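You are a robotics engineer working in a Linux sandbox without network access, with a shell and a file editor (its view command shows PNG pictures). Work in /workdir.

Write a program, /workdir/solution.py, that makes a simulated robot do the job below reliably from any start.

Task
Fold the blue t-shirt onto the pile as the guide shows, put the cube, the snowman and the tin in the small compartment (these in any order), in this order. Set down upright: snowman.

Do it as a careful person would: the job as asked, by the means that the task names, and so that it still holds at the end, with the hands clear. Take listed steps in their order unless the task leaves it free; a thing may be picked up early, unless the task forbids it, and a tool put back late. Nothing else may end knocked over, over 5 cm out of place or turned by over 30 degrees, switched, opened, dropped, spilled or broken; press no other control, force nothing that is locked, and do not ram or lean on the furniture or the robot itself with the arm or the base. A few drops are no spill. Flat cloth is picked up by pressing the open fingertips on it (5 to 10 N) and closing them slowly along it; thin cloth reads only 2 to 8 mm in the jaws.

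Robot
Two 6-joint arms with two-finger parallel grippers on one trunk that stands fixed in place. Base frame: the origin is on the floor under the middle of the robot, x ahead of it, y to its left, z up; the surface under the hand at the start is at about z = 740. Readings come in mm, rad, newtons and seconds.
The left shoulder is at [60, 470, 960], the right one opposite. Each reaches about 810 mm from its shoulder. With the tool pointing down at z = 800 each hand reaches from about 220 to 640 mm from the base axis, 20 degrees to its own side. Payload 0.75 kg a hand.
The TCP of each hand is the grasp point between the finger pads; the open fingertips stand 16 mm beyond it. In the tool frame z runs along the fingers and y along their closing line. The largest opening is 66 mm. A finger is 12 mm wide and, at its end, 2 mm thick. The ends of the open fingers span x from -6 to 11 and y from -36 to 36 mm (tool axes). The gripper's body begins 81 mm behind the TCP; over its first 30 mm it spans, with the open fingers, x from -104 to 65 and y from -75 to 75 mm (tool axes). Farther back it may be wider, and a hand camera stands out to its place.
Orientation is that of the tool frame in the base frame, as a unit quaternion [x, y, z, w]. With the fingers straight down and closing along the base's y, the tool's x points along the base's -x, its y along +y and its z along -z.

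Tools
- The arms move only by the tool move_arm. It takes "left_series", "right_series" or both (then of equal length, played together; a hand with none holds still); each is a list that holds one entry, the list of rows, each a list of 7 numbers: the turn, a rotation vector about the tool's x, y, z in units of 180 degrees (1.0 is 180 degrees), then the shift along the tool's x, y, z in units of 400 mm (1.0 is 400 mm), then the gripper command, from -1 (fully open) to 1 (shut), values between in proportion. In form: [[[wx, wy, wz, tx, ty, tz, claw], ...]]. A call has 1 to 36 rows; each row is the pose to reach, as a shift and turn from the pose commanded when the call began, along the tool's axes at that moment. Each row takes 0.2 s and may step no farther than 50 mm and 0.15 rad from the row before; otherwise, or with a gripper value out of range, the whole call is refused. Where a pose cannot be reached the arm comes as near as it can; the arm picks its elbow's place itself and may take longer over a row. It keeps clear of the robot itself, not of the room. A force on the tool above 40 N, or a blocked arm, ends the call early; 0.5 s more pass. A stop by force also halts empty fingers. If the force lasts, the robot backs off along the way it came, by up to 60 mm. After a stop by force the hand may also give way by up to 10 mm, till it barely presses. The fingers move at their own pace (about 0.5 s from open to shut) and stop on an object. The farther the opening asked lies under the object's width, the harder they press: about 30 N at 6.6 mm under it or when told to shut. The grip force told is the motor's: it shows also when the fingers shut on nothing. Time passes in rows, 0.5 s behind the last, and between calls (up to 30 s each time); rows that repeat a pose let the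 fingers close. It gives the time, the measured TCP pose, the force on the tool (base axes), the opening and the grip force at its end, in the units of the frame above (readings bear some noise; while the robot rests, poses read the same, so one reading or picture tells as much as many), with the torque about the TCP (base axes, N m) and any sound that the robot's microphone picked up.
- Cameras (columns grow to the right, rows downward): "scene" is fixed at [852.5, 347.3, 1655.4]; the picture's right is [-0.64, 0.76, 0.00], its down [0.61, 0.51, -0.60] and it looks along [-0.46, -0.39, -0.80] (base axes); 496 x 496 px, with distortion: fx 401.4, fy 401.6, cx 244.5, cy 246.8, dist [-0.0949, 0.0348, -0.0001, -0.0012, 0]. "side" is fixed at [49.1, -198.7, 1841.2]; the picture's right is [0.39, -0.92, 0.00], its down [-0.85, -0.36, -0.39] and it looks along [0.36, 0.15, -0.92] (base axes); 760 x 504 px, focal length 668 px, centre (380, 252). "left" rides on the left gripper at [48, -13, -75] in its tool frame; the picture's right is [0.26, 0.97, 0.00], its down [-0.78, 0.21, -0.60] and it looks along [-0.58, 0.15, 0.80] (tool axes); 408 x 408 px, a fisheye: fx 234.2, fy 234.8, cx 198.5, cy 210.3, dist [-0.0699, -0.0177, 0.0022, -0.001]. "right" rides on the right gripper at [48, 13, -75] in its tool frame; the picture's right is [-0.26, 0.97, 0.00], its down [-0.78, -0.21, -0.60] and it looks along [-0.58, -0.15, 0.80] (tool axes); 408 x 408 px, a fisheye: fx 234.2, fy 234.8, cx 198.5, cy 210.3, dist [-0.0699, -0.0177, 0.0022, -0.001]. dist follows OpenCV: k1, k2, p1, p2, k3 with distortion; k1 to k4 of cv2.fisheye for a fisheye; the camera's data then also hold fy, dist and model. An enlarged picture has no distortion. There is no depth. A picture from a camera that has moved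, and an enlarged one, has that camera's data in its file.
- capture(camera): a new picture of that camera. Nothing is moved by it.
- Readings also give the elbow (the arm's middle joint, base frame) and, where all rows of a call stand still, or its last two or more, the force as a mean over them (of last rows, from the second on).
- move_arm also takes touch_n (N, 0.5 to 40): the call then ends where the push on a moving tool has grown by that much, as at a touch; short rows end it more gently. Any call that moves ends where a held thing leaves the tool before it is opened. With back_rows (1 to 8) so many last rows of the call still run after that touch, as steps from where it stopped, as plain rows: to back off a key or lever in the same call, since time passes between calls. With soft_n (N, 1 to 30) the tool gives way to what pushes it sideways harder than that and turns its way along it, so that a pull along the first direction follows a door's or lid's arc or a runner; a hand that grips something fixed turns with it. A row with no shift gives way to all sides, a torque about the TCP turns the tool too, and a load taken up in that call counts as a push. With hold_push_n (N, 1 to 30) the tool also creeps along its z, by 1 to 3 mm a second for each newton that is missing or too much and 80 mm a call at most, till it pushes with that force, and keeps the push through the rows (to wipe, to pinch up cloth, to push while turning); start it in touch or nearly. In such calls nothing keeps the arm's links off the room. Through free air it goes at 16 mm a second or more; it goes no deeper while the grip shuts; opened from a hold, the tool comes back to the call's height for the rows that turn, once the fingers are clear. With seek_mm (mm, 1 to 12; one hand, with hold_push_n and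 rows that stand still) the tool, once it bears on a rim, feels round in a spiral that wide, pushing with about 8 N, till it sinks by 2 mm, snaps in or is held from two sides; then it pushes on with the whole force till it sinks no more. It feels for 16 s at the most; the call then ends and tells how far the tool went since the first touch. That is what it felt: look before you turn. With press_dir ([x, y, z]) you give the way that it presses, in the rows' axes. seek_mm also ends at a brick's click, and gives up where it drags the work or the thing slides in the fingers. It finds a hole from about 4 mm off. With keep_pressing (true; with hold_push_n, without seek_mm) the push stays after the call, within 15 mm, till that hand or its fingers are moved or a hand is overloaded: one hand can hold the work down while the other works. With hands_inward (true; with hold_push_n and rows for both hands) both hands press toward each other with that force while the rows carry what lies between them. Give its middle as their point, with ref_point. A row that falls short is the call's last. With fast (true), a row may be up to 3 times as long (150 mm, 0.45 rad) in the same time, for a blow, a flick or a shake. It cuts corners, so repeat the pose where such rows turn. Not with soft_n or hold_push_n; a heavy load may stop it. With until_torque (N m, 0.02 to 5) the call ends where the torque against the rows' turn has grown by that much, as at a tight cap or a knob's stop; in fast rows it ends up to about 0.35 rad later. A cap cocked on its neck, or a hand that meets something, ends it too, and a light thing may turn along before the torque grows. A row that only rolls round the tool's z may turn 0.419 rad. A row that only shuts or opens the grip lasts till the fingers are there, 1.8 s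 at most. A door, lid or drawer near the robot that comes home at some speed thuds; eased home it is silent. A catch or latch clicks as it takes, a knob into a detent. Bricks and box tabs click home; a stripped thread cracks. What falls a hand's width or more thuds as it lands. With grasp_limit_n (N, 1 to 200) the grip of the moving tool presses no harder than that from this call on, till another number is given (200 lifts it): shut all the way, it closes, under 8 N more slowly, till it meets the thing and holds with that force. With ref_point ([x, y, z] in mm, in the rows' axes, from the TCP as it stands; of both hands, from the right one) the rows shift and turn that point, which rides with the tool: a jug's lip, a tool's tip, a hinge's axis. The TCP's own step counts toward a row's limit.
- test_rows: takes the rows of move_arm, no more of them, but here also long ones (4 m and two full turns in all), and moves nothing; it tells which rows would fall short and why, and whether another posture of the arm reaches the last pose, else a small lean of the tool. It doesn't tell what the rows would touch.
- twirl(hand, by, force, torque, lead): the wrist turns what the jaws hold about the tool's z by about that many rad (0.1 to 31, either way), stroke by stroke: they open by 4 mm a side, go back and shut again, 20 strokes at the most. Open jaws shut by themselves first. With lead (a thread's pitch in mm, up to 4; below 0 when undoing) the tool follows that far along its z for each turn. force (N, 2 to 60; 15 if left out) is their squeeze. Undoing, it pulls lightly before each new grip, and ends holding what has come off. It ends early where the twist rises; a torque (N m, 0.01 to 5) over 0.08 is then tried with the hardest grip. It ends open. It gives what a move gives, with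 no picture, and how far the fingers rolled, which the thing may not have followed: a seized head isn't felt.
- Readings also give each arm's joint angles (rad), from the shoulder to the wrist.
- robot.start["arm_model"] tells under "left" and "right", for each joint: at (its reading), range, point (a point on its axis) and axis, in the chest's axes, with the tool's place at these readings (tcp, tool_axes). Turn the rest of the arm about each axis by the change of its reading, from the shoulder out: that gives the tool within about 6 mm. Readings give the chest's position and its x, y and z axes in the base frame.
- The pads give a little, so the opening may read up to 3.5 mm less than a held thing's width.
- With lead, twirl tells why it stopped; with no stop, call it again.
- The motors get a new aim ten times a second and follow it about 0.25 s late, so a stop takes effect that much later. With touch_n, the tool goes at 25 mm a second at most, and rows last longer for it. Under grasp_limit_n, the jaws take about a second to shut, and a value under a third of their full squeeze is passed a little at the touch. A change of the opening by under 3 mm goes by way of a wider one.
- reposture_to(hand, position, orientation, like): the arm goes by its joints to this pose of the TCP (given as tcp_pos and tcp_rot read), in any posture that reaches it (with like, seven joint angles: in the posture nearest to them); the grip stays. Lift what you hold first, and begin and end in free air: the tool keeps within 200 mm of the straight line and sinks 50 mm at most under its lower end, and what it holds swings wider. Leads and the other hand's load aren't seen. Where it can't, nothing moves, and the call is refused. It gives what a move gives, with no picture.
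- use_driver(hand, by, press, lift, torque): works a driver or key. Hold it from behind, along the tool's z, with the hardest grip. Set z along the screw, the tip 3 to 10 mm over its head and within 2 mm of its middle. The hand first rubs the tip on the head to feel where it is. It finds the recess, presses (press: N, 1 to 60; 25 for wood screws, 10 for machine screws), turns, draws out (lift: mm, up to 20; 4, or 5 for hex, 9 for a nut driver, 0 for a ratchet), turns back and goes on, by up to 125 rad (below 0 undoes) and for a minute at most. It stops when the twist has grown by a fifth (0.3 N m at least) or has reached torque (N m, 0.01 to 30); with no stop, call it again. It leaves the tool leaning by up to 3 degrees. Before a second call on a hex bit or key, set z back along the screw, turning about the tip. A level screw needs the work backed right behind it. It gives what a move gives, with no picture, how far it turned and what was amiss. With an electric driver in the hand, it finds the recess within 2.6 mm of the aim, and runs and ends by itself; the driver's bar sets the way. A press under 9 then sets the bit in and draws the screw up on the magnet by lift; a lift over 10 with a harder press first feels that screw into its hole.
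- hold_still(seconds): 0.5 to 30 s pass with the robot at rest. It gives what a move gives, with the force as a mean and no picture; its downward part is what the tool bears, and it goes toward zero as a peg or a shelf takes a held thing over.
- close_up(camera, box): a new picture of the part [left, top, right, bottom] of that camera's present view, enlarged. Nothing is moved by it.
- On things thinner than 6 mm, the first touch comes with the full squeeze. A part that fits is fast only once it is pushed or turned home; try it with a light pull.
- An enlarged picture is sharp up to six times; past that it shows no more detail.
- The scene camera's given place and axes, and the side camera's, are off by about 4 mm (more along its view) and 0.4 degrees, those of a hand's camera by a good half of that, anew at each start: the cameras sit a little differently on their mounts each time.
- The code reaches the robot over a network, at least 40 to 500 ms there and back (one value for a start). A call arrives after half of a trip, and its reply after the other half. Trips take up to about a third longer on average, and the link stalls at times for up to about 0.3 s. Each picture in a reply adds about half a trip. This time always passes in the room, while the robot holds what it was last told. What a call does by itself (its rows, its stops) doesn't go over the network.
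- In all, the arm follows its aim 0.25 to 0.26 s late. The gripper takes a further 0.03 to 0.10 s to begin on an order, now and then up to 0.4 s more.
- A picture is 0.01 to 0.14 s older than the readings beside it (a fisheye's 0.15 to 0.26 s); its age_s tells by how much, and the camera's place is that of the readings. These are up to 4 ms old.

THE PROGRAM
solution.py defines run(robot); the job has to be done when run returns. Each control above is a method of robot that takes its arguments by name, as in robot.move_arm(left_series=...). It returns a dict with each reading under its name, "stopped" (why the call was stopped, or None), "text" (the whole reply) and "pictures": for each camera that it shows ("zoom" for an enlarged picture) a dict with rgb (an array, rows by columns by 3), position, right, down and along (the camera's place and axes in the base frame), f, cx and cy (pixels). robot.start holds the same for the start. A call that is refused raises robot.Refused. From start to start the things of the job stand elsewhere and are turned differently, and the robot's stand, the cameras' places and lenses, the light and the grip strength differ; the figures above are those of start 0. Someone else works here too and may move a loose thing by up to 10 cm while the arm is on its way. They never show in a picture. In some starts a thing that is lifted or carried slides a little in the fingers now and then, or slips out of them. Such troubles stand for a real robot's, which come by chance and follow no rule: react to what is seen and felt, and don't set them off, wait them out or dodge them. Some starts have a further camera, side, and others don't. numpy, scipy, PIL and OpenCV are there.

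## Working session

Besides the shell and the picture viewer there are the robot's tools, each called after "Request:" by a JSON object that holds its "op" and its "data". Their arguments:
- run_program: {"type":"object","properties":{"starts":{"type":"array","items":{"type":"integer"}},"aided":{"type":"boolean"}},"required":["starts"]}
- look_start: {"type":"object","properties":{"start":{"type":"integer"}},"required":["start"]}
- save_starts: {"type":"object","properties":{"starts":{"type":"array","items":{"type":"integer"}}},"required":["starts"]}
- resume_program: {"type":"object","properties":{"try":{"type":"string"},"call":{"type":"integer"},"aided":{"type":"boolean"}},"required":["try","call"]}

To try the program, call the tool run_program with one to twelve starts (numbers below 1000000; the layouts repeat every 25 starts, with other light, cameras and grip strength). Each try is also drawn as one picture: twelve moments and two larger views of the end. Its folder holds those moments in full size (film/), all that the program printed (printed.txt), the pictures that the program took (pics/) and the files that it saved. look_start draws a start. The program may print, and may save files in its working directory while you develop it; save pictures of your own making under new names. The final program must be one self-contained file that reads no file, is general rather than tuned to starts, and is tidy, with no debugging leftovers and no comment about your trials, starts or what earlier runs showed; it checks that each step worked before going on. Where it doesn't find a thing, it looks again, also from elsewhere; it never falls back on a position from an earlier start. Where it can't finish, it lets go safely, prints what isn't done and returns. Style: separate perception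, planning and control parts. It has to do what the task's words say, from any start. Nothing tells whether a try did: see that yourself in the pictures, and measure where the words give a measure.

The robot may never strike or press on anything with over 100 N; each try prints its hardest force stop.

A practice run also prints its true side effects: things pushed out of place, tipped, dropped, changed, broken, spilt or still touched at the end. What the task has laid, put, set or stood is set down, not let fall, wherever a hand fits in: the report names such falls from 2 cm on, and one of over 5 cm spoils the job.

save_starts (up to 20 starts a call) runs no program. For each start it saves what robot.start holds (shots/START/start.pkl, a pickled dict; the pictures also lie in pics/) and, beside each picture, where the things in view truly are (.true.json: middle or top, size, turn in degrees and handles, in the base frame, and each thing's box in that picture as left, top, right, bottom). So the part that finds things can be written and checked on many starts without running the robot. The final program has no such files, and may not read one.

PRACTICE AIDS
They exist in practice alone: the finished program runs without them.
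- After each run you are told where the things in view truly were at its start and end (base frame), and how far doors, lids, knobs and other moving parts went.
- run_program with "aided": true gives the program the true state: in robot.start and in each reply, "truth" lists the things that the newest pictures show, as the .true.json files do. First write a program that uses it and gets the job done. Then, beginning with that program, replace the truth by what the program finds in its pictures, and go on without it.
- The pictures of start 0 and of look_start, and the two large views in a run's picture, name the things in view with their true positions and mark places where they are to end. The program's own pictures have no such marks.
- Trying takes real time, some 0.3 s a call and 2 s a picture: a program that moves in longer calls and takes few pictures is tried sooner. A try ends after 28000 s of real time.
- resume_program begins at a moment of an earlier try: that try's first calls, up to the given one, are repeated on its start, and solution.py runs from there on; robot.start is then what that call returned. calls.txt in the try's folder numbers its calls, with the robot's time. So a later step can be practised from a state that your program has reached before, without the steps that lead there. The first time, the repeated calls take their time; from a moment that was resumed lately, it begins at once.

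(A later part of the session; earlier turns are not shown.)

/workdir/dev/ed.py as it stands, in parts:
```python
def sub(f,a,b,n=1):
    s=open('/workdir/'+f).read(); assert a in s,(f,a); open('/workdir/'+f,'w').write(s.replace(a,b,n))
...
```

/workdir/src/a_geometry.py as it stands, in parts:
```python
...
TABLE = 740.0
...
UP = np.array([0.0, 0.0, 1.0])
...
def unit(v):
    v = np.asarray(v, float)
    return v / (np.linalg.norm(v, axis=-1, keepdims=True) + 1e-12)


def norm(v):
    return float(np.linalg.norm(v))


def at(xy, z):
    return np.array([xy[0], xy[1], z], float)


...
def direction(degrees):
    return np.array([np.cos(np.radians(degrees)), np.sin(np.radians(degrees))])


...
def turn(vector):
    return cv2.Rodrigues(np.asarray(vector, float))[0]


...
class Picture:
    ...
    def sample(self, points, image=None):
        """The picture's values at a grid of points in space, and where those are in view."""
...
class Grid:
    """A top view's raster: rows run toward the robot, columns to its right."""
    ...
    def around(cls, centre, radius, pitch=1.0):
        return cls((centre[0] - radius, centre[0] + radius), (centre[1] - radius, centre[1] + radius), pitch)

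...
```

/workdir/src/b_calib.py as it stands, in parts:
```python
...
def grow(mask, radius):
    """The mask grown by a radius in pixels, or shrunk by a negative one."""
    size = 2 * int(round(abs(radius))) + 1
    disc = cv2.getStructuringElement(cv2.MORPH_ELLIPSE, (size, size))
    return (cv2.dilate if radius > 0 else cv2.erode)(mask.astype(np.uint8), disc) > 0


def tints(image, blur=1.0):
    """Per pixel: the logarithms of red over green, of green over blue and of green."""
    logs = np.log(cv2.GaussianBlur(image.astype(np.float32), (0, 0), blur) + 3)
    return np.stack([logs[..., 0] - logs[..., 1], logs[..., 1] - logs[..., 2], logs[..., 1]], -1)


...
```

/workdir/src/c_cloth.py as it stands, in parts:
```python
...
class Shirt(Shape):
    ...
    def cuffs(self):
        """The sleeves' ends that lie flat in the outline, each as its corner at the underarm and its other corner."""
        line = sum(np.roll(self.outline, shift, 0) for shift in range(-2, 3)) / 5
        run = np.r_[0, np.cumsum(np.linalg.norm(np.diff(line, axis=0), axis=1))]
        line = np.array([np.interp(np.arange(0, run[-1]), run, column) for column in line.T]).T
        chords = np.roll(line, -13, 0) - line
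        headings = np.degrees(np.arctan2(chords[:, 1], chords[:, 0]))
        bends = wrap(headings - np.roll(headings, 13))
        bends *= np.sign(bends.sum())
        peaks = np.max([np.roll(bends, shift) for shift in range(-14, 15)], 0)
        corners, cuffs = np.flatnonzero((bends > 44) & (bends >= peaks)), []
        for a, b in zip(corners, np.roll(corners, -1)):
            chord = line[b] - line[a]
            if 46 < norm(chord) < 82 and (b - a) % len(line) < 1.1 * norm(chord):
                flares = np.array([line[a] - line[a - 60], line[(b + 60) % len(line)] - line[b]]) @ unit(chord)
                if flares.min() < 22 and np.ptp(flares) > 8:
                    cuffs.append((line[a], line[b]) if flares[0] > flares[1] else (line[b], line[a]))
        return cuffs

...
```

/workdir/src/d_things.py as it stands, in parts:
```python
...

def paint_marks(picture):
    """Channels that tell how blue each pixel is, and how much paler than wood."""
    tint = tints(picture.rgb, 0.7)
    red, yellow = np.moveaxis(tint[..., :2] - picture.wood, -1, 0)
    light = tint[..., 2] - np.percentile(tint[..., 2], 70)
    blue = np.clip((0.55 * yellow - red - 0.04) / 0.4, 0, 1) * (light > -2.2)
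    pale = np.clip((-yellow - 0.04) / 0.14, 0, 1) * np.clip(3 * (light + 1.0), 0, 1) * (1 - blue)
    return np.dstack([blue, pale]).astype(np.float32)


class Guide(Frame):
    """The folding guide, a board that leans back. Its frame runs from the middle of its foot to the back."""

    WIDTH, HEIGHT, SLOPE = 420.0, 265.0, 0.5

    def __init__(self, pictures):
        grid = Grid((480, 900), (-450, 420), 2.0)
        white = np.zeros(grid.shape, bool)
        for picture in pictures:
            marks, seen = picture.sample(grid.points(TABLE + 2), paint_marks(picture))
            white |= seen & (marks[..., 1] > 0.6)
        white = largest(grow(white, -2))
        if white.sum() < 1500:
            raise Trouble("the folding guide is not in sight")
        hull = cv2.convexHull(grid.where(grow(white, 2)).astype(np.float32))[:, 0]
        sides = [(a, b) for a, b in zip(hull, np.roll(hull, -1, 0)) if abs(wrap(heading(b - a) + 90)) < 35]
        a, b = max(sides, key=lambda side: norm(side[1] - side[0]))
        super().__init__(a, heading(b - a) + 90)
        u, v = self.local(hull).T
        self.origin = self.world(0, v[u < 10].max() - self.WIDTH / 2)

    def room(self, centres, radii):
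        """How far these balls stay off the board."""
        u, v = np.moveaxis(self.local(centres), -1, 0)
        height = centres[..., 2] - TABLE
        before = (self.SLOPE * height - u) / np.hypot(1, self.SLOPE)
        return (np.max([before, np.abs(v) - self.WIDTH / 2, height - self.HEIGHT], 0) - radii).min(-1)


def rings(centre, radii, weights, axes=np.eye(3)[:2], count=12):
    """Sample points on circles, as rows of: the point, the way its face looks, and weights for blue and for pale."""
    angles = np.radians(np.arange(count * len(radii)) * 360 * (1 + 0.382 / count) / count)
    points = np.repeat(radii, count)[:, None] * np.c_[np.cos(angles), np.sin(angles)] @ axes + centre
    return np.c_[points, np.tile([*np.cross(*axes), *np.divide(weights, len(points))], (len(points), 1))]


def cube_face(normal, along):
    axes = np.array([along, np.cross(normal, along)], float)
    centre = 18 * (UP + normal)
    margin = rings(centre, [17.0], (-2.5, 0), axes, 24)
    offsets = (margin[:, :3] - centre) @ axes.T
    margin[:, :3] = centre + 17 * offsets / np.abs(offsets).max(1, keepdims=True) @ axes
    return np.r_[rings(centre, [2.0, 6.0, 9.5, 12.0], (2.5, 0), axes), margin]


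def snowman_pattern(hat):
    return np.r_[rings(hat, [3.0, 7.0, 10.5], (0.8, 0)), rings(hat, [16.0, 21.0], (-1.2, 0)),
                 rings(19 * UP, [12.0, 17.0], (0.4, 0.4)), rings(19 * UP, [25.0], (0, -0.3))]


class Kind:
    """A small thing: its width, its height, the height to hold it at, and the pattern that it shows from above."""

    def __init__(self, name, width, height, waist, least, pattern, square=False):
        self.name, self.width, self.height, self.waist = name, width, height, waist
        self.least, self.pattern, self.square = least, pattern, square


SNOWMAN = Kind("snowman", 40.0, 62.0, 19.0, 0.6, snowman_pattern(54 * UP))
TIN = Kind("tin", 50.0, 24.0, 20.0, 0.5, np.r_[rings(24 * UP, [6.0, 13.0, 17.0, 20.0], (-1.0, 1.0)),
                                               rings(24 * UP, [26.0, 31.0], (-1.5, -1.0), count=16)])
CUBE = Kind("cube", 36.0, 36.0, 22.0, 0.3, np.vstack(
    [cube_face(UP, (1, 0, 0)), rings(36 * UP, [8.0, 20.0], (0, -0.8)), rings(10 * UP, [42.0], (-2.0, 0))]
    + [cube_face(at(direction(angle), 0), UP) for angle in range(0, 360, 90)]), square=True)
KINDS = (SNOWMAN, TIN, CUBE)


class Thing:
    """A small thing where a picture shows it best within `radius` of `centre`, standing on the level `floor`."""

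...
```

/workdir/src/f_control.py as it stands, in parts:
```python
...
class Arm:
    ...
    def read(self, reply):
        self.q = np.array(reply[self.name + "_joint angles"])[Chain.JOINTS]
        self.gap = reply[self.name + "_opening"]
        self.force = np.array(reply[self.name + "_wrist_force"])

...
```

```bash
cd /workdir; cat build.sh dev/dbg.py dev/x_common.py dev/fake.py dev/fake2.py dev/t1.py dev/sheet.py dev/v12.py; ls runs | head -80 | tr '\n' ' '
```

```text
#!/bin/bash
cd /workdir
if [ -n "$1" ]; then cat src/*.py dev/dbg.py "$@" > solution.py; else cat src/*.py > solution.py; fi
python3 -m py_compile solution.py && wc -l solution.py
# ---- development helpers
import pickle, time, sys, os, traceback
T0=time.time()
class Spy:
    def __init__(s,robot):
        s.r=robot; s.start=robot.start; s.Refused=robot.Refused; s.truth=robot.start.get('truth'); s.n=0; s.t=robot.start.get('time_s',0); s.last=robot.start; s.things={}
        for t in s.truth or []: s.things[t['name']]=t
    def __getattr__(s,name):
        f=getattr(s.r,name)
        def call(**k):
            s.n+=1; r=f(**k); s.t=r.get('time_s',s.t)
            if 'time_s' in r: s.last=r
            for t in r.get('truth') or []: s.things[t['name']]=t
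            return r
        return call
def r1(v): return np.round(np.asarray(v,float),1).tolist()
def r0(v): return np.round(np.asarray(v,float)).astype(int).tolist()
def log(rig,tag,*hands):
    s=f"[{rig.robot.n} t={rig.robot.t} real={time.time()-T0:.0f}] {tag}"
    for h in hands:
        a=rig.arms[h]; p,R=a.pose(); s+=f" | {h[0]} aim={r0(a.position)} d={r1(p-a.position)} rot={r1(np.degrees(turn_vector(R@a.rotation.T)))} F={r0(a.force)} gap={a.gap} q={r0(np.degrees(a.q))}"
    note(s)
def keep(name,obj): pickle.dump(obj,open(name+'.pkl','wb'))
def save(name,im): cv2.imwrite(name+'.jpg',np.ascontiguousarray(im[...,::-1]) if im.ndim==3 else im,[1,92])
def note(*a):
    with open('log.txt','a') as f: print(*a,file=f)
def truth_shirt(rig):
    t=rig.robot.things.get('blue baby t-shirt')
    return '' if not t else f"hem={r0(t['own_corners'][:2])} sl={r0(t['own_corners'][2:])} neck={r0(t['neck'])} open={t.get('lies_open')} top={t.get('top_z')}"
def scene_shot(rig,name,c,rad):
    for cam in ('scene','side'):
        if cam not in rig.fixed: continue
        P=rig.fixed[cam]; c=np.array(c,float); u=P.project(c); k=P.focal[0]*rad/norm(c-P.position); H,W=P.rgb.shape[:2]
        try:
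            r=rig.robot.close_up(camera=cam,box=[int(v) for v in (max(0,u[0]-k),max(0,u[1]-k),min(W,u[0]+k),min(H,u[1]+k))])
            im=r['pictures']['zoom']['rgb']; o=(im.shape[1]-im.shape[0])//2; save(f'{name}_{cam}',bright(im[:,o:o+im.shape[0]]))
        except Exception as e: note('no shot',e)
def bright(im): return np.clip(im*(215/np.percentile(im,97)),0,255).astype(np.uint8)
def begin(robot):
    import re
    number=int(re.search(r'start(\d+)',os.getcwd()).group(1)); f=f'/workdir/cache/start{number}.pkl'; spy=Spy(robot)
    resumed='arm_model' not in robot.start or robot.start.get('time_s',0)>0
    if resumed: spy.start=pickle.load(open(f,'rb'))
    else: pickle.dump(dict(robot.start),open(f,'wb'))
    fixed={c:Picture(p) for c,p in spy.start['pictures'].items() if c in('scene','side')}
    rig=Rig(spy); rig.fixed=fixed; rig.number=number; rig.resumed=resumed
    if resumed:
        rig.wait()
        for a in rig.arms.values(): a.opening=a.gap
    return rig
def T(rig):
    t=rig.robot.things['blue baby t-shirt']; c=np.array(t['own_corners'])[:,:2]
    return dict(h1=c[0],h2=c[1],s1=c[2],s2=c[3],neck=np.array(t['neck'][:2]))
def wrapped(name,after):
    f=globals()[name]
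    def g(rig,*a,**k):
        r=f(rig,*a,**k); after(rig,r,*a); return r
    globals()[name]=g
wrapped('pinch',lambda rig,r,grips,*a: log(rig,f'pinch {r} '+' '.join(f"yaw{yaw_of(g.rotation):.0f}/lean{lean_of(g.rotation):.0f}" for g in grips.values()),*grips))
wrapped('stretch',lambda rig,r,*a: log(rig,f'stretch {r:.0f}'))
def top(rig,name,c,rad=290,height=430,z=TABLE+4):
    V=look_down(rig,np.array(c,float),rad,height); g=Grid.around(c,rad,1.0)
    im=bright(g.view(V[1],z)[0]); keep(name,dict(V=[[p.__dict__ for p in v] for v in V],things=dict(rig.robot.things)))
    s=Shirt(g,V,z); save(name,im); log(rig,name+f' area={len(s.points)} '+truth_shirt(rig)); return s
def setup(robot):
    rig=begin(robot); f=f'/workdir/cache/{rig.number}.pkl'
    if os.path.exists(f):
        d=pickle.load(open(f,'rb'))
        for h in HANDS: rig.arms[h].calibration.x=d[h]; rig.arms[h].restart()
        for h in HANDS: rig.swing(h,*view_pose(rig.arms[h].chain,np.array([430,SIDE[h]*60]),420,170))
        for h in HANDS: rig.learn_wood(h,[rig.hand_picture(h)])
        rig.edge=find_edge(rig); note('edge',rig.edge)
        return rig
    pics=map_table(rig); keep('map',dict(pics=[p.__dict__ for p in pics],things=dict(rig.robot.things)))
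    for h in HANDS:
        calibrate(rig,h); rig.move(**{h:Step(*view_pose(rig.arms[h].chain,np.array([430,SIDE[h]*100]),420))})
    pickle.dump({h:rig.arms[h].calibration.x for h in HANDS},open(f,'wb')); rig.edge=find_edge(rig); note('edge',rig.edge); return rig
def find_edge(rig):
    V=look_down(rig,np.array([330,0.]),200,400); g=Grid((170,340),(-200,200))
    im=g.view(V[0],TABLE)[0].astype(float); p=np.percentile(np.log(im[...,0]+5),80,axis=1); d=p[:-4]-p[4:]; d[p[4:]<2]=0
    return g.corner[0]-(d.argmax()+2)
def run(robot):
    try: main(robot)
    except Exception: note(traceback.format_exc())
# a kinematic stand-in for the robot, to catch plain errors before a run
import pickle,sys,os,numpy as np
n=int(sys.argv[1]) if len(sys.argv)>1 else 3
src=open('/workdir/solution.py').read(); os.makedirs(f'/tmp/fake_start{n}',exist_ok=True); os.chdir(f'/tmp/fake_start{n}')
if os.path.exists('log.txt'): os.remove('log.txt')
exec(src.replace("else: pickle.dump(dict(robot.start),open(f,'wb'))",""))
class Fake:
    class Refused(Exception): pass
    def __init__(s):
        s.start=pickle.load(open(f'/workdir/shots/{n%25}/start.pkl','rb')); s.state=dict(s.start)
        s.truth=list(pickle.load(open(sys.argv[2] if len(sys.argv)>2 else '/workdir/runs/008_start20/top1.pkl','rb'))['things'].values()); s.start['truth']=s.truth
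        s.ch={h:Chain(s.start['arm_model'][h],np.array(s.start['chest position'])) for h in HANDS}
        s.q={h:np.array(s.start[h+'_joint angles'])[Chain.JOINTS] for h in HANDS}; s.t=0
    def reply(s,dt,**k):
        s.t+=dt
        for h in HANDS: s.state[h+'_joint angles']=np.insert(s.q[h],2,0).tolist()
        return dict(s.state,time_s=round(s.t,1),text='',truth=s.truth,**k)
    def hold_still(s,seconds): return s.reply(seconds)
    def reposture_to(s,hand,position,orientation,like):
        R=Rotation.from_quat(orientation).as_matrix(); s.q[hand]=s.ch[hand].inverse(np.array(position)+TIP*R[:,2],R,np.array(like)[Chain.JOINTS]); return s.reply(3)
    def move_arm(s,**k):
        for h in HANDS:
            if h+'_series' not in k: continue
            rows=k[h+'_series'][0]; assert len(rows)<=36; c=s.ch[h]; p,R=c.forward(s.q[h])[:2]; p=p-TIP*R[:,2]; last=(p,R); bad=None
            for r in rows:
                R1=R@turn(np.array(r[:3])*np.pi); p1=p+R@np.array(r[3:6])*400
                assert norm(p1-last[0])<50 and norm(turn_vector(last[1].T@R1))<0.15; last=(p1,R1)
                q=c.inverse(p1+TIP*R1[:,2],R1,s.q[h]); st=norm(p1+(TIP-c.hand_length)*R1[:,2]-c.shoulder)
                if st>600 or (q<c.limits[:,0]+.03).any() or (q>c.limits[:,1]-.03).any() or np.abs(q-s.q[h]).max()>0.5 or q[4]<0.08: bad=(h,r0(p1),round(st),r0(np.degrees(q)),r0(np.degrees(q-s.q[h])))
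                s.q[h]=q
            if bad: note('!!',*bad)
            s.state[h+'_opening']=round(max(3,(1-rows[-1][6])*33),1)
        room=clearance({h:type('A',(),dict(chain=s.ch[h])) for h in HANDS},{h:s.ch[h].forward(s.q[h])[:2] for h in HANDS})
        if room<8: note('!! room',round(room))
        return s.reply(0.2*len(rows)+0.5)
    def close_up(s,camera,box): return s.reply(0.3,pictures=dict(zoom=s.start['pictures'][camera]))
    def capture(s,camera): return s.reply(0.3)
if 'footprint' in globals() and len(sys.argv)<4:
    footprint=lambda grid,*a,**k: np.linalg.norm(grid.points(0)[...,:2]-grid.xy(np.array(grid.shape[::-1])/2),axis=-1)<80
    find_edge=lambda rig:250
run(Fake()); print(open('log.txt').read())
# dry run of the cloth steps on saved outlines
import sys; sys.argv=[sys.argv[0],'3']
src=open('/workdir/dev/fake.py').read().split("if 'footprint' in globals()")[0]; exec(src)
def load(f):
    d=pickle.load(open('/workdir/runs/'+f,'rb')); V=[[Picture.__new__(Picture) for p in v] for v in d['V']]
    for v,w in zip(V,d['V']):
        for p,q in zip(v,w): p.__dict__.update(q); p.wood=q.get('wood',np.array([.14,.23]))
    return Shirt(Grid((170,690),(-260,260)),V)
find_edge=lambda rig:250; bright=lambda im:im
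rig=setup(Fake()); flat=load('013_start3/top2.pkl'); flat.square_end((222,278),range(360))
def view(): look_down(rig,np.array([430,0.]),290,430)
d=np.array([272,0])-flat.frame.origin; flat.points=flat.points+d; flat.set_frame(Frame(flat.frame.origin+d,flat.frame.angle))
for v in range(2):
    for side in (1,-1): note('variant',v,side); side_fold(rig,flat,flat.frame,side,v,0); view()
flat.points=flat.points[np.abs(flat.v)<82]; flat.set_frame(flat.frame)
for o in (0,1,2): note('length',o); length_fold(rig,flat,o); view()
flat.points=flat.points[flat.u>160]; flat.set_frame(flat.frame); rig.robot.things['blue baby t-shirt']={'own_corners':np.zeros((4,3)),'neck':[0,0]}
P=Frame((420,-225),181)
for v in (2,0,1):
    if v==0: flat.points=flat.frame.world(320-flat.u,flat.v); flat.set_frame(flat.frame)
    view(); note('low'); rig.move(right=Step([330,-380,1000],tool(30,30))); low_view(rig,'left','x',flat.points.mean(0),755); note('transfer',v); transfer(rig,flat,P,v)
rig.move(left=Step([330,380,1000],tool(-30,30))); look_down(rig,np.array([412,-225]),215,400,('right',),1); note('low'); low_view(rig,'left','x',P.origin,795); rig.move(left=Step([330,380,1000],tool(-30,30))); note('pat'); pat(rig,P)
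import re
for l in open('log.txt'):
    print(re.sub(r' d=.*?gap=\S+','',l.strip())[:220])
import glob
for f in sorted(glob.glob('src/*.py'))+['dev/dbg.py']: exec(open(f).read())
def P_(d):
    p=Picture.__new__(Picture); p.__dict__.update(d); return p
def V_(d):
    V=[[P_(p) for p in v] for v in d['V']]
    for v in V:
        if getattr(v[0],'wood',None) is None:
            im,seen=Grid((300,600),(-150,450),2.0).view(v,TABLE); w=wood_tint(tints(im),seen)[:2]
            for p in v: p.wood=w
    return V
import sys,cv2,numpy as np,os
# usage: sheet.py run cell starts(,) names(,)  -> tmp/m.png ; double views are cut to their right half
run,cell=sys.argv[1],int(sys.argv[2]); rows=[]
for s in sys.argv[3].split(','):
    row=[]
    for n in sys.argv[4].split(','):
        f=f'runs/{run}_start{s}/{n}.jpg'; im=cv2.imread(f) if os.path.exists(f) else np.zeros((9,9,3),np.uint8)
        if im.shape[1]==2*im.shape[0]: im=im[:,im.shape[0]:]
        k=cell/max(im.shape[:2]); im=cv2.resize(im,None,fx=k,fy=k,interpolation=cv2.INTER_AREA if k<1 else cv2.INTER_CUBIC); c=np.zeros((cell,cell,3),np.uint8); c[:im.shape[0],:im.shape[1]]=im[:cell,:cell]
        for col,w in (((0,0,0),3),((0,255,255),1)): cv2.putText(c,f'{s}:{n}',(4,14),0,0.45,col,w)
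        row.append(c)
    rows.append(np.hstack(row))
per=int(sys.argv[5]) if len(sys.argv)>5 else 1
while len(rows)%per: rows.append(rows[0]*0)
cv2.imwrite(sys.argv[6] if len(sys.argv)>6 else 'tmp/m.png',np.vstack([np.hstack(rows[i:i+per]) for i in range(0,len(rows),per)]))
exec(open('dev/t1.py').read()); import json
rows=[]
def draw(g,im,s):
    for lo,hi in s.cuffs(): cv2.line(im,tuple(r0(g.pixels(lo))),tuple(r0(g.pixels(hi))),(255,255,0),2); cv2.circle(im,tuple(r0(g.pixels(lo))),5,(255,0,0),-1)
    return cv2.resize(im,(260,260),interpolation=cv2.INTER_AREA)
for s in (20,70,78,3,22,28,45,47,53,72,95,97):
    d=f'runs/015_start{s}/'; f=sorted(glob.glob(d+'pics/0[23]*_zoom.png'))[0]
    j=json.load(open(f[:-3]+'json')); j['rgb']=cv2.imread(f)[...,::-1]; V=V_(pickle.load(open(d+'top0.pkl','rb'))); P=Picture(j,V[0][0].wood)
    g=Grid.around((410,-20),150); rows.append(draw(g,bright(g.view([P],745)[0]),Shirt(g,[[P]])))
for s,n in ((3,0),(20,0),(22,0),(3,1),(20,1),(53,1),(20,3),(20,4),(70,3),(70,4),(70,5),(3,2)):
    D=pickle.load(open(f'runs/015_start{s}/top{n}.pkl','rb')); V=V_(D); g=Grid.around((430,0),260); S=Shirt(g,V); rows.append(draw(g,bright(g.view(V[1],745)[0]),S))
    out=[]
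    if S.square_end((222,278),range(0,360,2)): out=[bool(S.sleeve_is_rolled(i)) for i in (1,-1)]
    t0=time.time(); G=None
    try: G=Guide(V[0]+V[1])
    except Trouble: pass
    print(s,n,out,'edge',table_edge(V[0]),G and r0([*G.origin,G.angle]),end=' ')
    for k in KINDS:
        T=max([Thing(k,p,(450,230),230) for p in V[0]+V[1]],key=lambda t:t.score); t=D['things'][k.name]
        print(k.name,f'{T.score:.2f}',r0(T.xy-t['centre'][:2]),int(wrap(T.angle-t['yaw'],90)) if k.square else '',end=' ')
    print(f'{time.time()-t0:.1f}s')
cv2.imwrite('tmp/m.png',np.vstack([np.hstack(rows[i:i+6]) for i in range(0,24,6)])[...,::-1])
003_start0 004_start0 005_start16 005_start21 005_start3 005_start6 006_start10 006_start21 006_start3 006_start4 007_start20 007_start22 007_start24 007_start3 008_start20 008_start22 008_start24 008_start28 008_start3 008_start45 008_start47 008_start49 008_start53 008_start70 008_start72 008_start74 009_start20 009_start22 009_start24 009_start28 009_start3 009_start45 009_start47 009_start49 009_start53 009_start70 009_start72 009_start74 010_start28 011_start20 011_start22 011_start24 011_start28 011_start3 011_start45 011_start47 011_start49 011_start53 011_start70 011_start72 011_start74 012_start20 012_start22 012_start28 012_start3 012_start45 012_start47 012_start53 012_start70 012_start72 012_start78 012_start95 012_start97 013_start20 013_start22 013_start28 013_start3 013_start45 013_start47 013_start53 013_start70 013_start72 013_start78 013_start95 013_start97 014_start20 014_start22 014_start28 014_start3 014_start45 
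```

```bash
cd /workdir; cat dev/v11.py; python3 dev/v11.py; cat shots/3/pics/000_scene.true.json | head -c 5000
```

```text
exec(open('dev/t1.py').read()); import json
for n in range(25):
    T={}
    for f in glob.glob(f'shots/{n}/pics/*.true.json'):
        for t in json.load(open(f))['things']: T[t['name']]=t
    s=pickle.load(open(f'shots/{n}/start.pkl','rb')); P=Picture(s['pictures']['scene']); g=Grid((175,360),(250,560)); im,seen=g.view([P],TABLE)
    p=np.percentile(np.log(im[...,0]+5.),70,axis=1); d=p[:-6]-p[6:]; e=g.corner[0]-(d.argmax()+3)
    G=T.get('folding guide',dict(centre=[0,0],yaw=-90)); F=Frame(G['centre'],G['yaw']+90); a,b=F.world(-96.5,210),F.world(-96.5,-210)
    at_y=lambda y: a[0]+(b[0]-a[0])*(y-a[1])/(b[1]-a[1])
    H=T.get('brown gift hamper',dict(centre=[0,0],yaw=-90)); g2=lambda k: r0(T[k]['centre'][:2]) if k in T else None
    print(n,'edge',int(e),'guide',r0(a),r0(b),'x@0',int(at_y(0)),'ham',r0(H['centre'][:2]),int(H['yaw']+90),'heap',r0(T['blue baby t-shirt']['own_corners'][3][:2]),g2('cube'),g2('snowman'),g2('tin'),'cam',r0(P.position))
0 edge 186 guide [574, 199] [675, -208] x@0 623 ham [456, -377] -18 heap [488, 3] [342, 300] [516, 293] [523, 126] cam [852, 347, 1655]
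1 edge 228 guide [-96, 210] [-97, -210] x@0 -96 ham [499, -397] -26 heap [447, -166] [404, 295] [294, 238] [444, 97] cam [407, 723, 1474]
2 edge 282 guide [-96, 210] [-97, -210] x@0 -96 ham [0, 0] 0 heap [554, -160] [433, 159] [462, 319] [561, 71] cam [729, 1013, 1507]
3 edge 249 guide [692, 115] [633, -301] x@0 675 ham [441, -369] 5 heap [432, -88] [403, 265] [402, 355] [314, 231] cam [11, 1052, 1547]
4 edge 288 guide [-96, 210] [-97, -210] x@0 -96 ham [483, -377] 8 heap [545, -129] [463, 177] [352, 106] [580, 320] cam [-212, 324, 1377]
5 edge 186 guide [-96, 210] [-97, -210] x@0 -96 ham [468, -399] 10 heap [516, -105] [298, 136] [566, 354] [531, 209] cam [98, 463, 1744]
6 edge 237 guide [-96, 210] [-97, -210] x@0 -96 ham [466, -473] 4 heap [560, -81] [564, 110] [416, 139] [500, 186] cam [874, -572, 1646]
7 edge 289 guide [-96, 210] [-97, -210] x@0 -96 ham [0, 0] 0 heap [594, -155] [657, 213] [512, 175] [431, 135] cam [598, 548, 1526]
8 edge 352 guide [-96, 210] [-97, -210] x@0 -96 ham [543, -472] 4 heap [669, -195] [547, 265] [501, 137] [619, 44] cam [-177, 931, 1890]
9 edge 231 guide [-96, 210] [-97, -210] x@0 -96 ham [432, -458] 2 heap [536, -163] [445, 156] [395, 307] [602, 177] cam [240, 982, 1596]
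10 edge 236 guide [-96, 210] [-97, -210] x@0 -96 ham [459, -381] -4 heap [450, -182] [530, 238] [594, 25] [321, 318] cam [-286, 606, 1650]
11 edge 180 guide [-96, 210] [-97, -210] x@0 -96 ham [510, -289] 4 heap [441, -90] [342, 267] [344, 181] [524, 141] cam [210, 637, 1527]
12 edge 337 guide [-96, 210] [-97, -210] x@0 -96 ham [0, 0] 0 heap [595, -103] [621, 335] [479, 160] [457, 302] cam [467, 774, 1405]
13 edge 238 guide [-96, 210] [-97, -210] x@0 -96 ham [459, -405] 13 heap [425, -129] [518, 152] [620, 350] [419, 248] cam [115, 941, 1617]
14 edge 237 guide [-96, 210] [-97, -210] x@0 -96 ham [0, 0] 0 heap [464, -156] [354, 255] [292, 80] [566, 189] cam [631, 585, 1575]
15 edge 234 guide [-96, 210] [-97, -210] x@0 -96 ham [468, -379] -8 heap [511, -116] [486, 120] [576, 121] [356, 293] cam [823, 1000, 1481]
16 edge 235 guide [-96, 210] [-97, -210] x@0 -96 ham [471, -377] 10 heap [527, -152] [282, 168] [314, 95] [318, -21] cam [844, 405, 1488]
17 edge 179 guide [-96, 210] [-97, -210] x@0 -96 ham [456, -397] 8 heap [483, -178] [345, 152] [279, 281] [460, 188] cam [874, 314, 1631]
18 edge 187 guide [721, 102] [655, -313] x@0 704 ham [447, -459] -22 heap [450, -173] [301, -15] [425, 164] [493, 85] cam [-47, -595, 1688]
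19 edge 196 guide [615, 107] [637, -313] x@0 620 ham [428, -338] -7 heap [366, -50] [404, 313] [572, 273] [317, 142] cam [437, 889, 1770]
20 edge 232 guide [665, 230] [643, -190] x@0 652 ham [533, -410] -4 heap [428, -127] [380, 339] [547, 331] [518, 245] cam [538, 735, 1502]
21 edge 228 guide [-96, 210] [-97, -210] x@0 -96 ham [514, -328] 21 heap [437, -82] [561, 304] [325, 228] [344, 148] cam [750, 580, 1543]
22 edge 190 guide [-96, 210] [-97, -210] x@0 -96 ham [0, 0] 0 heap [393, -69] [456, 418] [324, 251] [450, 270] cam [806, 752, 1939]
23 edge 299 guide [-96, 210] [-97, -210] x@0 -96 ham [505, -383] 3 heap [505, -137] [621, 65] [470, 228] [542, 105] cam [799, 523, 1476]
24 edge 222 guide [-96, 210] [-97, -210] x@0 -96 ham [450, -310] -19 heap [530, -65] [408, 302] [467, 260] [465, 392] cam [667, 792, 1402]
{"time_s": 0.0, "things": [{"name": "blue baby t-shirt", "centre": [404.0, -33.0, 760.0], "corners": [[313.0, -76.0, 742.0], [423.0, -144.0, 762.0], [448.0, 75.0, 751.0], [393.0, 88.0, 761.0]], "top_z": 795.0, "own_corners": [[361.0, -9.0, 741.0], [392.0, -15.0, 742.0], [343.0, 1.0, 743.0], [432.0, -88.0, 741.0]], "lies_open": 0.28, "neck": [414.0, 36.0, 742.0], "box": [226, 245, 305, 313]}, {"name": "cube", "centre": [403.0, 265.0, 758.0], "size": [36.0, 36.0, 36.0], "yaw": 93.0, "tilt": 0, "foot_top_z": [740.0, 776.0], "box": [195, 344, 219, 372]}, {"name": "small compartment", "top": [555.0, -360.0, 744.0], "size": [208.0, 82.0], "yaw": -85.0}, {"name": "snowman", "centre": [402.0, 355.0, 771.0], "size": [40.0, 40.0, 62.0], "yaw": 91.0, "tilt": 0, "foot_top_z": [740.0, 802.0], "box": [176, 367, 199, 401]}, {"name": "tin", "centre": [314.0, 231.0, 752.0], "size": [50.0, 50.0, 24.0], "yaw": 147.0, "tilt": 0, "foot_top_z": [740.0, 764.0], "box": [244, 348, 270, 374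]}, {"name": "folded teal baby t-shirt", "centre": [393.0, -378.0, 774.0], "size": [163.0, 178.0, 20.0], "yaw": -84.0, "tilt": 0, "foot_top_z": [764.0, 784.0], "box": [276, 193, 343, 225]}, {"name": "folded red baby t-shirt", "centre": [403.0, -371.0, 754.0], "size": [163.0, 178.0, 20.0], "yaw": -87.0, "tilt": 0, "foot_top_z": [742.0, 766.0], "box": [274, 205, 340, 233]}, {"name": "brown gift hamper", "centre": [441.0, -369.0, 752.0], "size": [220.0, 320.0, 24.0], "yaw": -85.0, "tilt": 0, "foot_top_z": [740.0, 764.0], "box": [226, 188, 352, 246]}, {"name": "folding guide", "centre": [758.0, -106.0, 873.0], "size": [420.0, 193.0, 265.0], "yaw": -98.0, "tilt": 0, "foot_top_z": [740.0, 1005.0], "box": [57, 115, 213, 289]}]}
```

View /workdir/start0/pics/000_side.png

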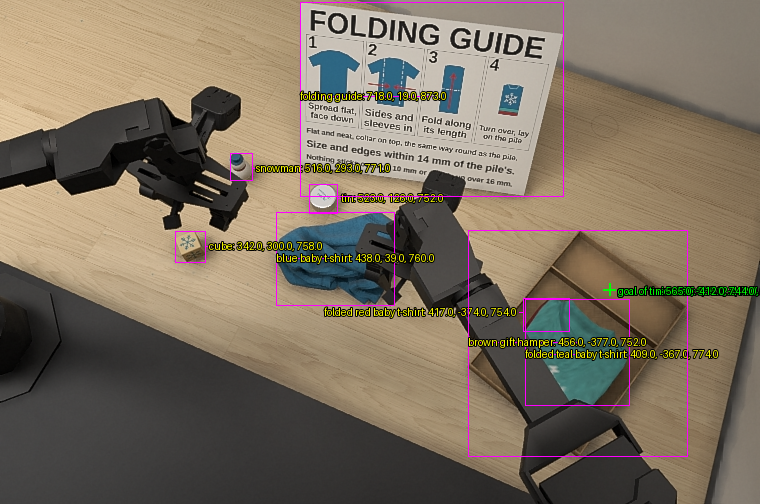

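```bash
cd /workdir; cat dev/ed.py; python3 - <<'E'
exec(open('dev/ed.py').read())
f='src/d_things.py'; s=open(f).read()
a=s.index('def paint_marks'); b=s.index('class Guide')
s=s[:a]+'''def paint_marks(picture, distance):
    """Channels that tell fine blue print, blue spots smaller than a garment, and how much paler than wood it is."""
    tint, scale = tints(picture.rgb, 0.7), picture.focal[0] / distance
    red, yellow = np.moveaxis(tint[..., :2] - picture.wood, -1, 0)
    light = tint[..., 2] - np.percentile(tint[..., 2], 70)
    blue = np.clip((0.55 * yellow - red - 0.04) / 0.4, 0, 1) * (light > -2.2)
    pale = np.clip((-yellow - 0.04) / 0.14, 0, 1) * np.clip(3 * (light + 1.0), 0, 1) * (1 - blue)
    solid = grow(grow(blue > 0.75, -5.5 * scale), 5.5 * scale)
    _, labels, stats, _ = cv2.connectedComponentsWithStats(solid.astype(np.uint8))
    cloth = grow(solid & (stats[labels, cv2.CC_STAT_AREA] > 1900 * scale ** 2), 9 * scale)
    solid = grow(solid, 3 * scale)
    return (np.dstack([blue * ~solid, blue * solid, pale]) * ~cloth[..., None]).astype(np.float32)


'''+s[b:]
s=s.replace('''paint_marks(picture))
            white |= seen & (marks[..., 1] > 0.6)''','''paint_marks(picture, 600))
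            white |= seen & (marks[..., 2] > 0.6)''')
a=s.index('def rings')
s=s[:a]+'''def rings(centre, radii, weights, axes=np.eye(3)[:2], count=12):
    """Sample points on circles, as rows of: the point, the way its face looks, and a weight for each paint mark."""
    angles = np.radians(np.arange(count * len(radii)) * 360 * (1 + 0.382 / count) / count)
    points = np.repeat(radii, count)[:, None] * np.c_[np.cos(angles), np.sin(angles)] @ axes + centre
    return np.c_[points, np.tile([*np.cross(*axes), *np.divide(weights, len(points))], (len(points), 1))]


def cube_face(normal, along):
    axes = np.array([along, np.cross(normal, along)], float)
    centre = 18 * (UP + normal)
    margin = rings(centre, [17.0], (-2.5, 0, 0), axes, 24)
    offsets = (margin[:, :3] - centre) @ axes.T
    margin[:, :3] = centre + 17 * offsets / np.abs(offsets).max(1, keepdims=True) @ axes
    return np.r_[rings(centre, [2.0, 6.0, 9.5, 12.0], (2.5, 0, 0), axes), margin]


class Kind:
    """A small thing: its width, its height, the height to hold it at, and the pattern that it shows from above."""

    def __init__(self, name, width, height, waist, least, pattern, square=False):
        self.name, self.width, self.height, self.waist = name, width, height, waist
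        self.least, self.pattern, self.square = least, np.vstack(pattern), square


SNOWMAN = Kind("snowman", 40.0, 62.0, 21.0, 0.7,
               [rings(54 * UP, [3.0, 7.0, 10.5], (0, 0.8, 0)), rings(54 * UP, [16.0, 21.0], (0, -1.2, 0)),
                rings(19 * UP, [12.0, 17.0], (0, 0.4, 0.4)), rings(19 * UP, [25.0], (0, 0, -0.3))])
TIN = Kind("tin", 50.0, 24.0, 20.0, 0.5, [rings(24 * UP, [6.0, 13.0, 17.0, 20.0], (-0.5, -1.0, 1.0)),
                                          rings(24 * UP, [26.0, 31.0], (0, -1.5, -1.0), count=16)])
CUBE = Kind("cube", 36.0, 36.0, 23.0, 0.3,
            [cube_face(UP, (1, 0, 0)), rings(36 * UP, [8.0, 20.0], (0, -1.0, -0.8)),
             rings(10 * UP, [42.0], (-1.0, 0, 0)), *[cube_face(at(direction(a), 0), UP) for a in range(0, 360, 90)]],
            square=True)
KINDS = (TIN, CUBE, SNOWMAN)


class Thing:
    """A small thing at that of the given places where a picture shows it best, standing on the level `floor`."""

    def __init__(self, kind, picture, places, floor=TABLE):
        self.kind, self.floor, self.picture = kind, floor, picture
        self.marks = paint_marks(picture, norm(at(places.mean(0), floor + 30) - picture.position))
        self.xy, self.angle, self.score = self.best_fit(kind.pattern[kind.pattern[:, 5] > 0.5], places, [0.0])
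        for pitch, turns in ((1.5, np.arange(0, 90, 7.5)), (0.5, np.arange(-6, 7, 2.0))):
            places = self.xy + pitch * (np.array(list(np.ndindex(9, 9))) - 4)
            self.xy, self.angle, self.score = self.best_fit(kind.pattern, places,
                                                            self.angle + turns if kind.square else [0.0])
        self.found = self.score > kind.least

    def best_fit(self, pattern, places, angles):
        fits = []
        for angle in angles:
            spin = turn(np.radians(angle) * UP).T
            bases = np.c_[places, np.full(len(places), self.floor)]
            marks, seen = self.picture.sample(bases[:, None] + pattern[:, :3] @ spin, self.marks)
            facing = np.clip(unit(self.picture.position - bases) @ (pattern[:, 3:6] @ spin).T, 0, 1)
            facing[:, pattern[:, 5] > 0.5] = 1
            scores = ((marks * pattern[:, 6:]).sum(-1) * facing).sum(1) - 2 * (~seen).mean(1)
            fits.append((places[scores.argmax()], angle, scores.max()))
        return max(fits, key=lambda fit: fit[2])

    @property
    def waist(self):
        return at(self.xy, self.floor + self.kind.waist)
'''
open(f,'w').write(s)
sub('src/c_cloth.py','if 46 < norm(chord) < 82 and (b - a) % len(line) < 1.1 * norm(chord):','if 42 < norm(chord) < 86 and (b - a) % len(line) < 1.14 * norm(chord):')
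sub('src/c_cloth.py','if flares.min() < 22 and np.ptp(flares) > 8:','if flares.min() < 30 and np.ptp(flares) > 6:')
sub('dev/v12.py',"Thing(k,p,(450,230),230)","Thing(k,p,Grid.around((450,230),230,4.).points(0)[...,:2].reshape(-1,2))")
E
python3 dev/v12.py; ls runs/00[6-8]*/ | head -60 | tr '\n' ' '
```

```text
def sub(f,a,b,n=1):
    s=open('/workdir/'+f).read(); assert a in s,(f,a); open('/workdir/'+f,'w').write(s.replace(a,b,n))
def between(f,a,b,new):
    s=open('/workdir/'+f).read(); i=s.index(a); j=s.index(b,i+1) if b else len(s); open('/workdir/'+f,'w').write(s[:i]+new+s[j:])
3 0 [] edge 252.0 [684, -93, -8] tin 0.78 [16, 0]  cube 0.31 [16, 1] -5 snowman 0.27 [-182, -340]  2.3s
20 0 [True, True] edge 233.0 [656, 21, -3] tin 0.91 [-3, 0]  cube 0.98 [176, 14] -39 snowman 0.93 [-2, 1]  2.2s
22 0 [True, True] edge 192.0 [717, -185, 9] tin 0.96 [4, 4]  cube 0.77 [-126, -145] -44 snowman 0.27 [137, 29]  2.1s
3 1 [False, False] edge 250.0 [684, -91, -8] tin 0.78 [17, -1]  cube 0.32 [128, 203] -37 snowman 0.26 [-184, -340]  2.1s
20 1 [False, True] edge 235.0 [658, 21, -3] tin 0.91 [-2, 0]  cube 1.09 [176, 15] -39 snowman 0.92 [0, 2]  2.0s
53 1 [False, False] edge 230.0 [664, -81, -7] tin 0.86 [-8, 2]  cube 0.75 [-10, 6] -9 snowman 0.27 [-96, -120]  1.9s
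20 3 [False, True] edge 234.0 [655, 25, -3] tin 0.92 [-3, 0]  cube 1.04 [172, 16] -43 snowman 0.92 [-2, 1]  1.9s
20 4 [False, True] edge 234.0 [656, 23, -3] tin 0.91 [-4, 1]  cube 0.84 [176, 16] -41 snowman 0.92 [-2, 2]  1.9s
70 3 [False, False] edge 232.0 [652, 29, -3] tin 0.97 [-4, 8]  cube 0.95 [168, 24] -41 snowman 0.99 [-5, 8]  1.9s
70 4 [True, True] edge 232.0 [654, 28, -3] tin 0.97 [-4, 8]  cube 0.98 [172, 27] -41 snowman 0.96 [-5, 10]  1.9s
70 5 [False, False] edge 232.0 [654, 35, -3] tin 0.97 [-4, 8]  cube 0.94 [170, 24] -39 snowman 0.98 [-5, 8]  1.9s
3 2 [True, True] edge 251.0 [683, -91, -8] tin 0.78 [17, 0]  cube 0.28 [15, 0] -3 snowman 0.26 [-182, -338]  1.9s
runs/006_start10/: cal.pkl calls.txt film film.png map.jpg map.pkl pics printed.txt solution.py  runs/006_start21/: cal.pkl calls.txt film film.png map.jpg map.pkl pics printed.txt solution.py  runs/006_start3/: cal.pkl calls.txt film film.png map.jpg map.pkl pics printed.txt solution.py  runs/006_start4/: cal.pkl calls.txt film film.png map.jpg map.pkl pics printed.txt solution.py  runs/007_start20/: calls.txt film film.png hamper.jpg log.txt map.jpg map.pkl pics printed.txt solution.py top.jpg views.pkl  runs/007_start22/: calls.txt 
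```

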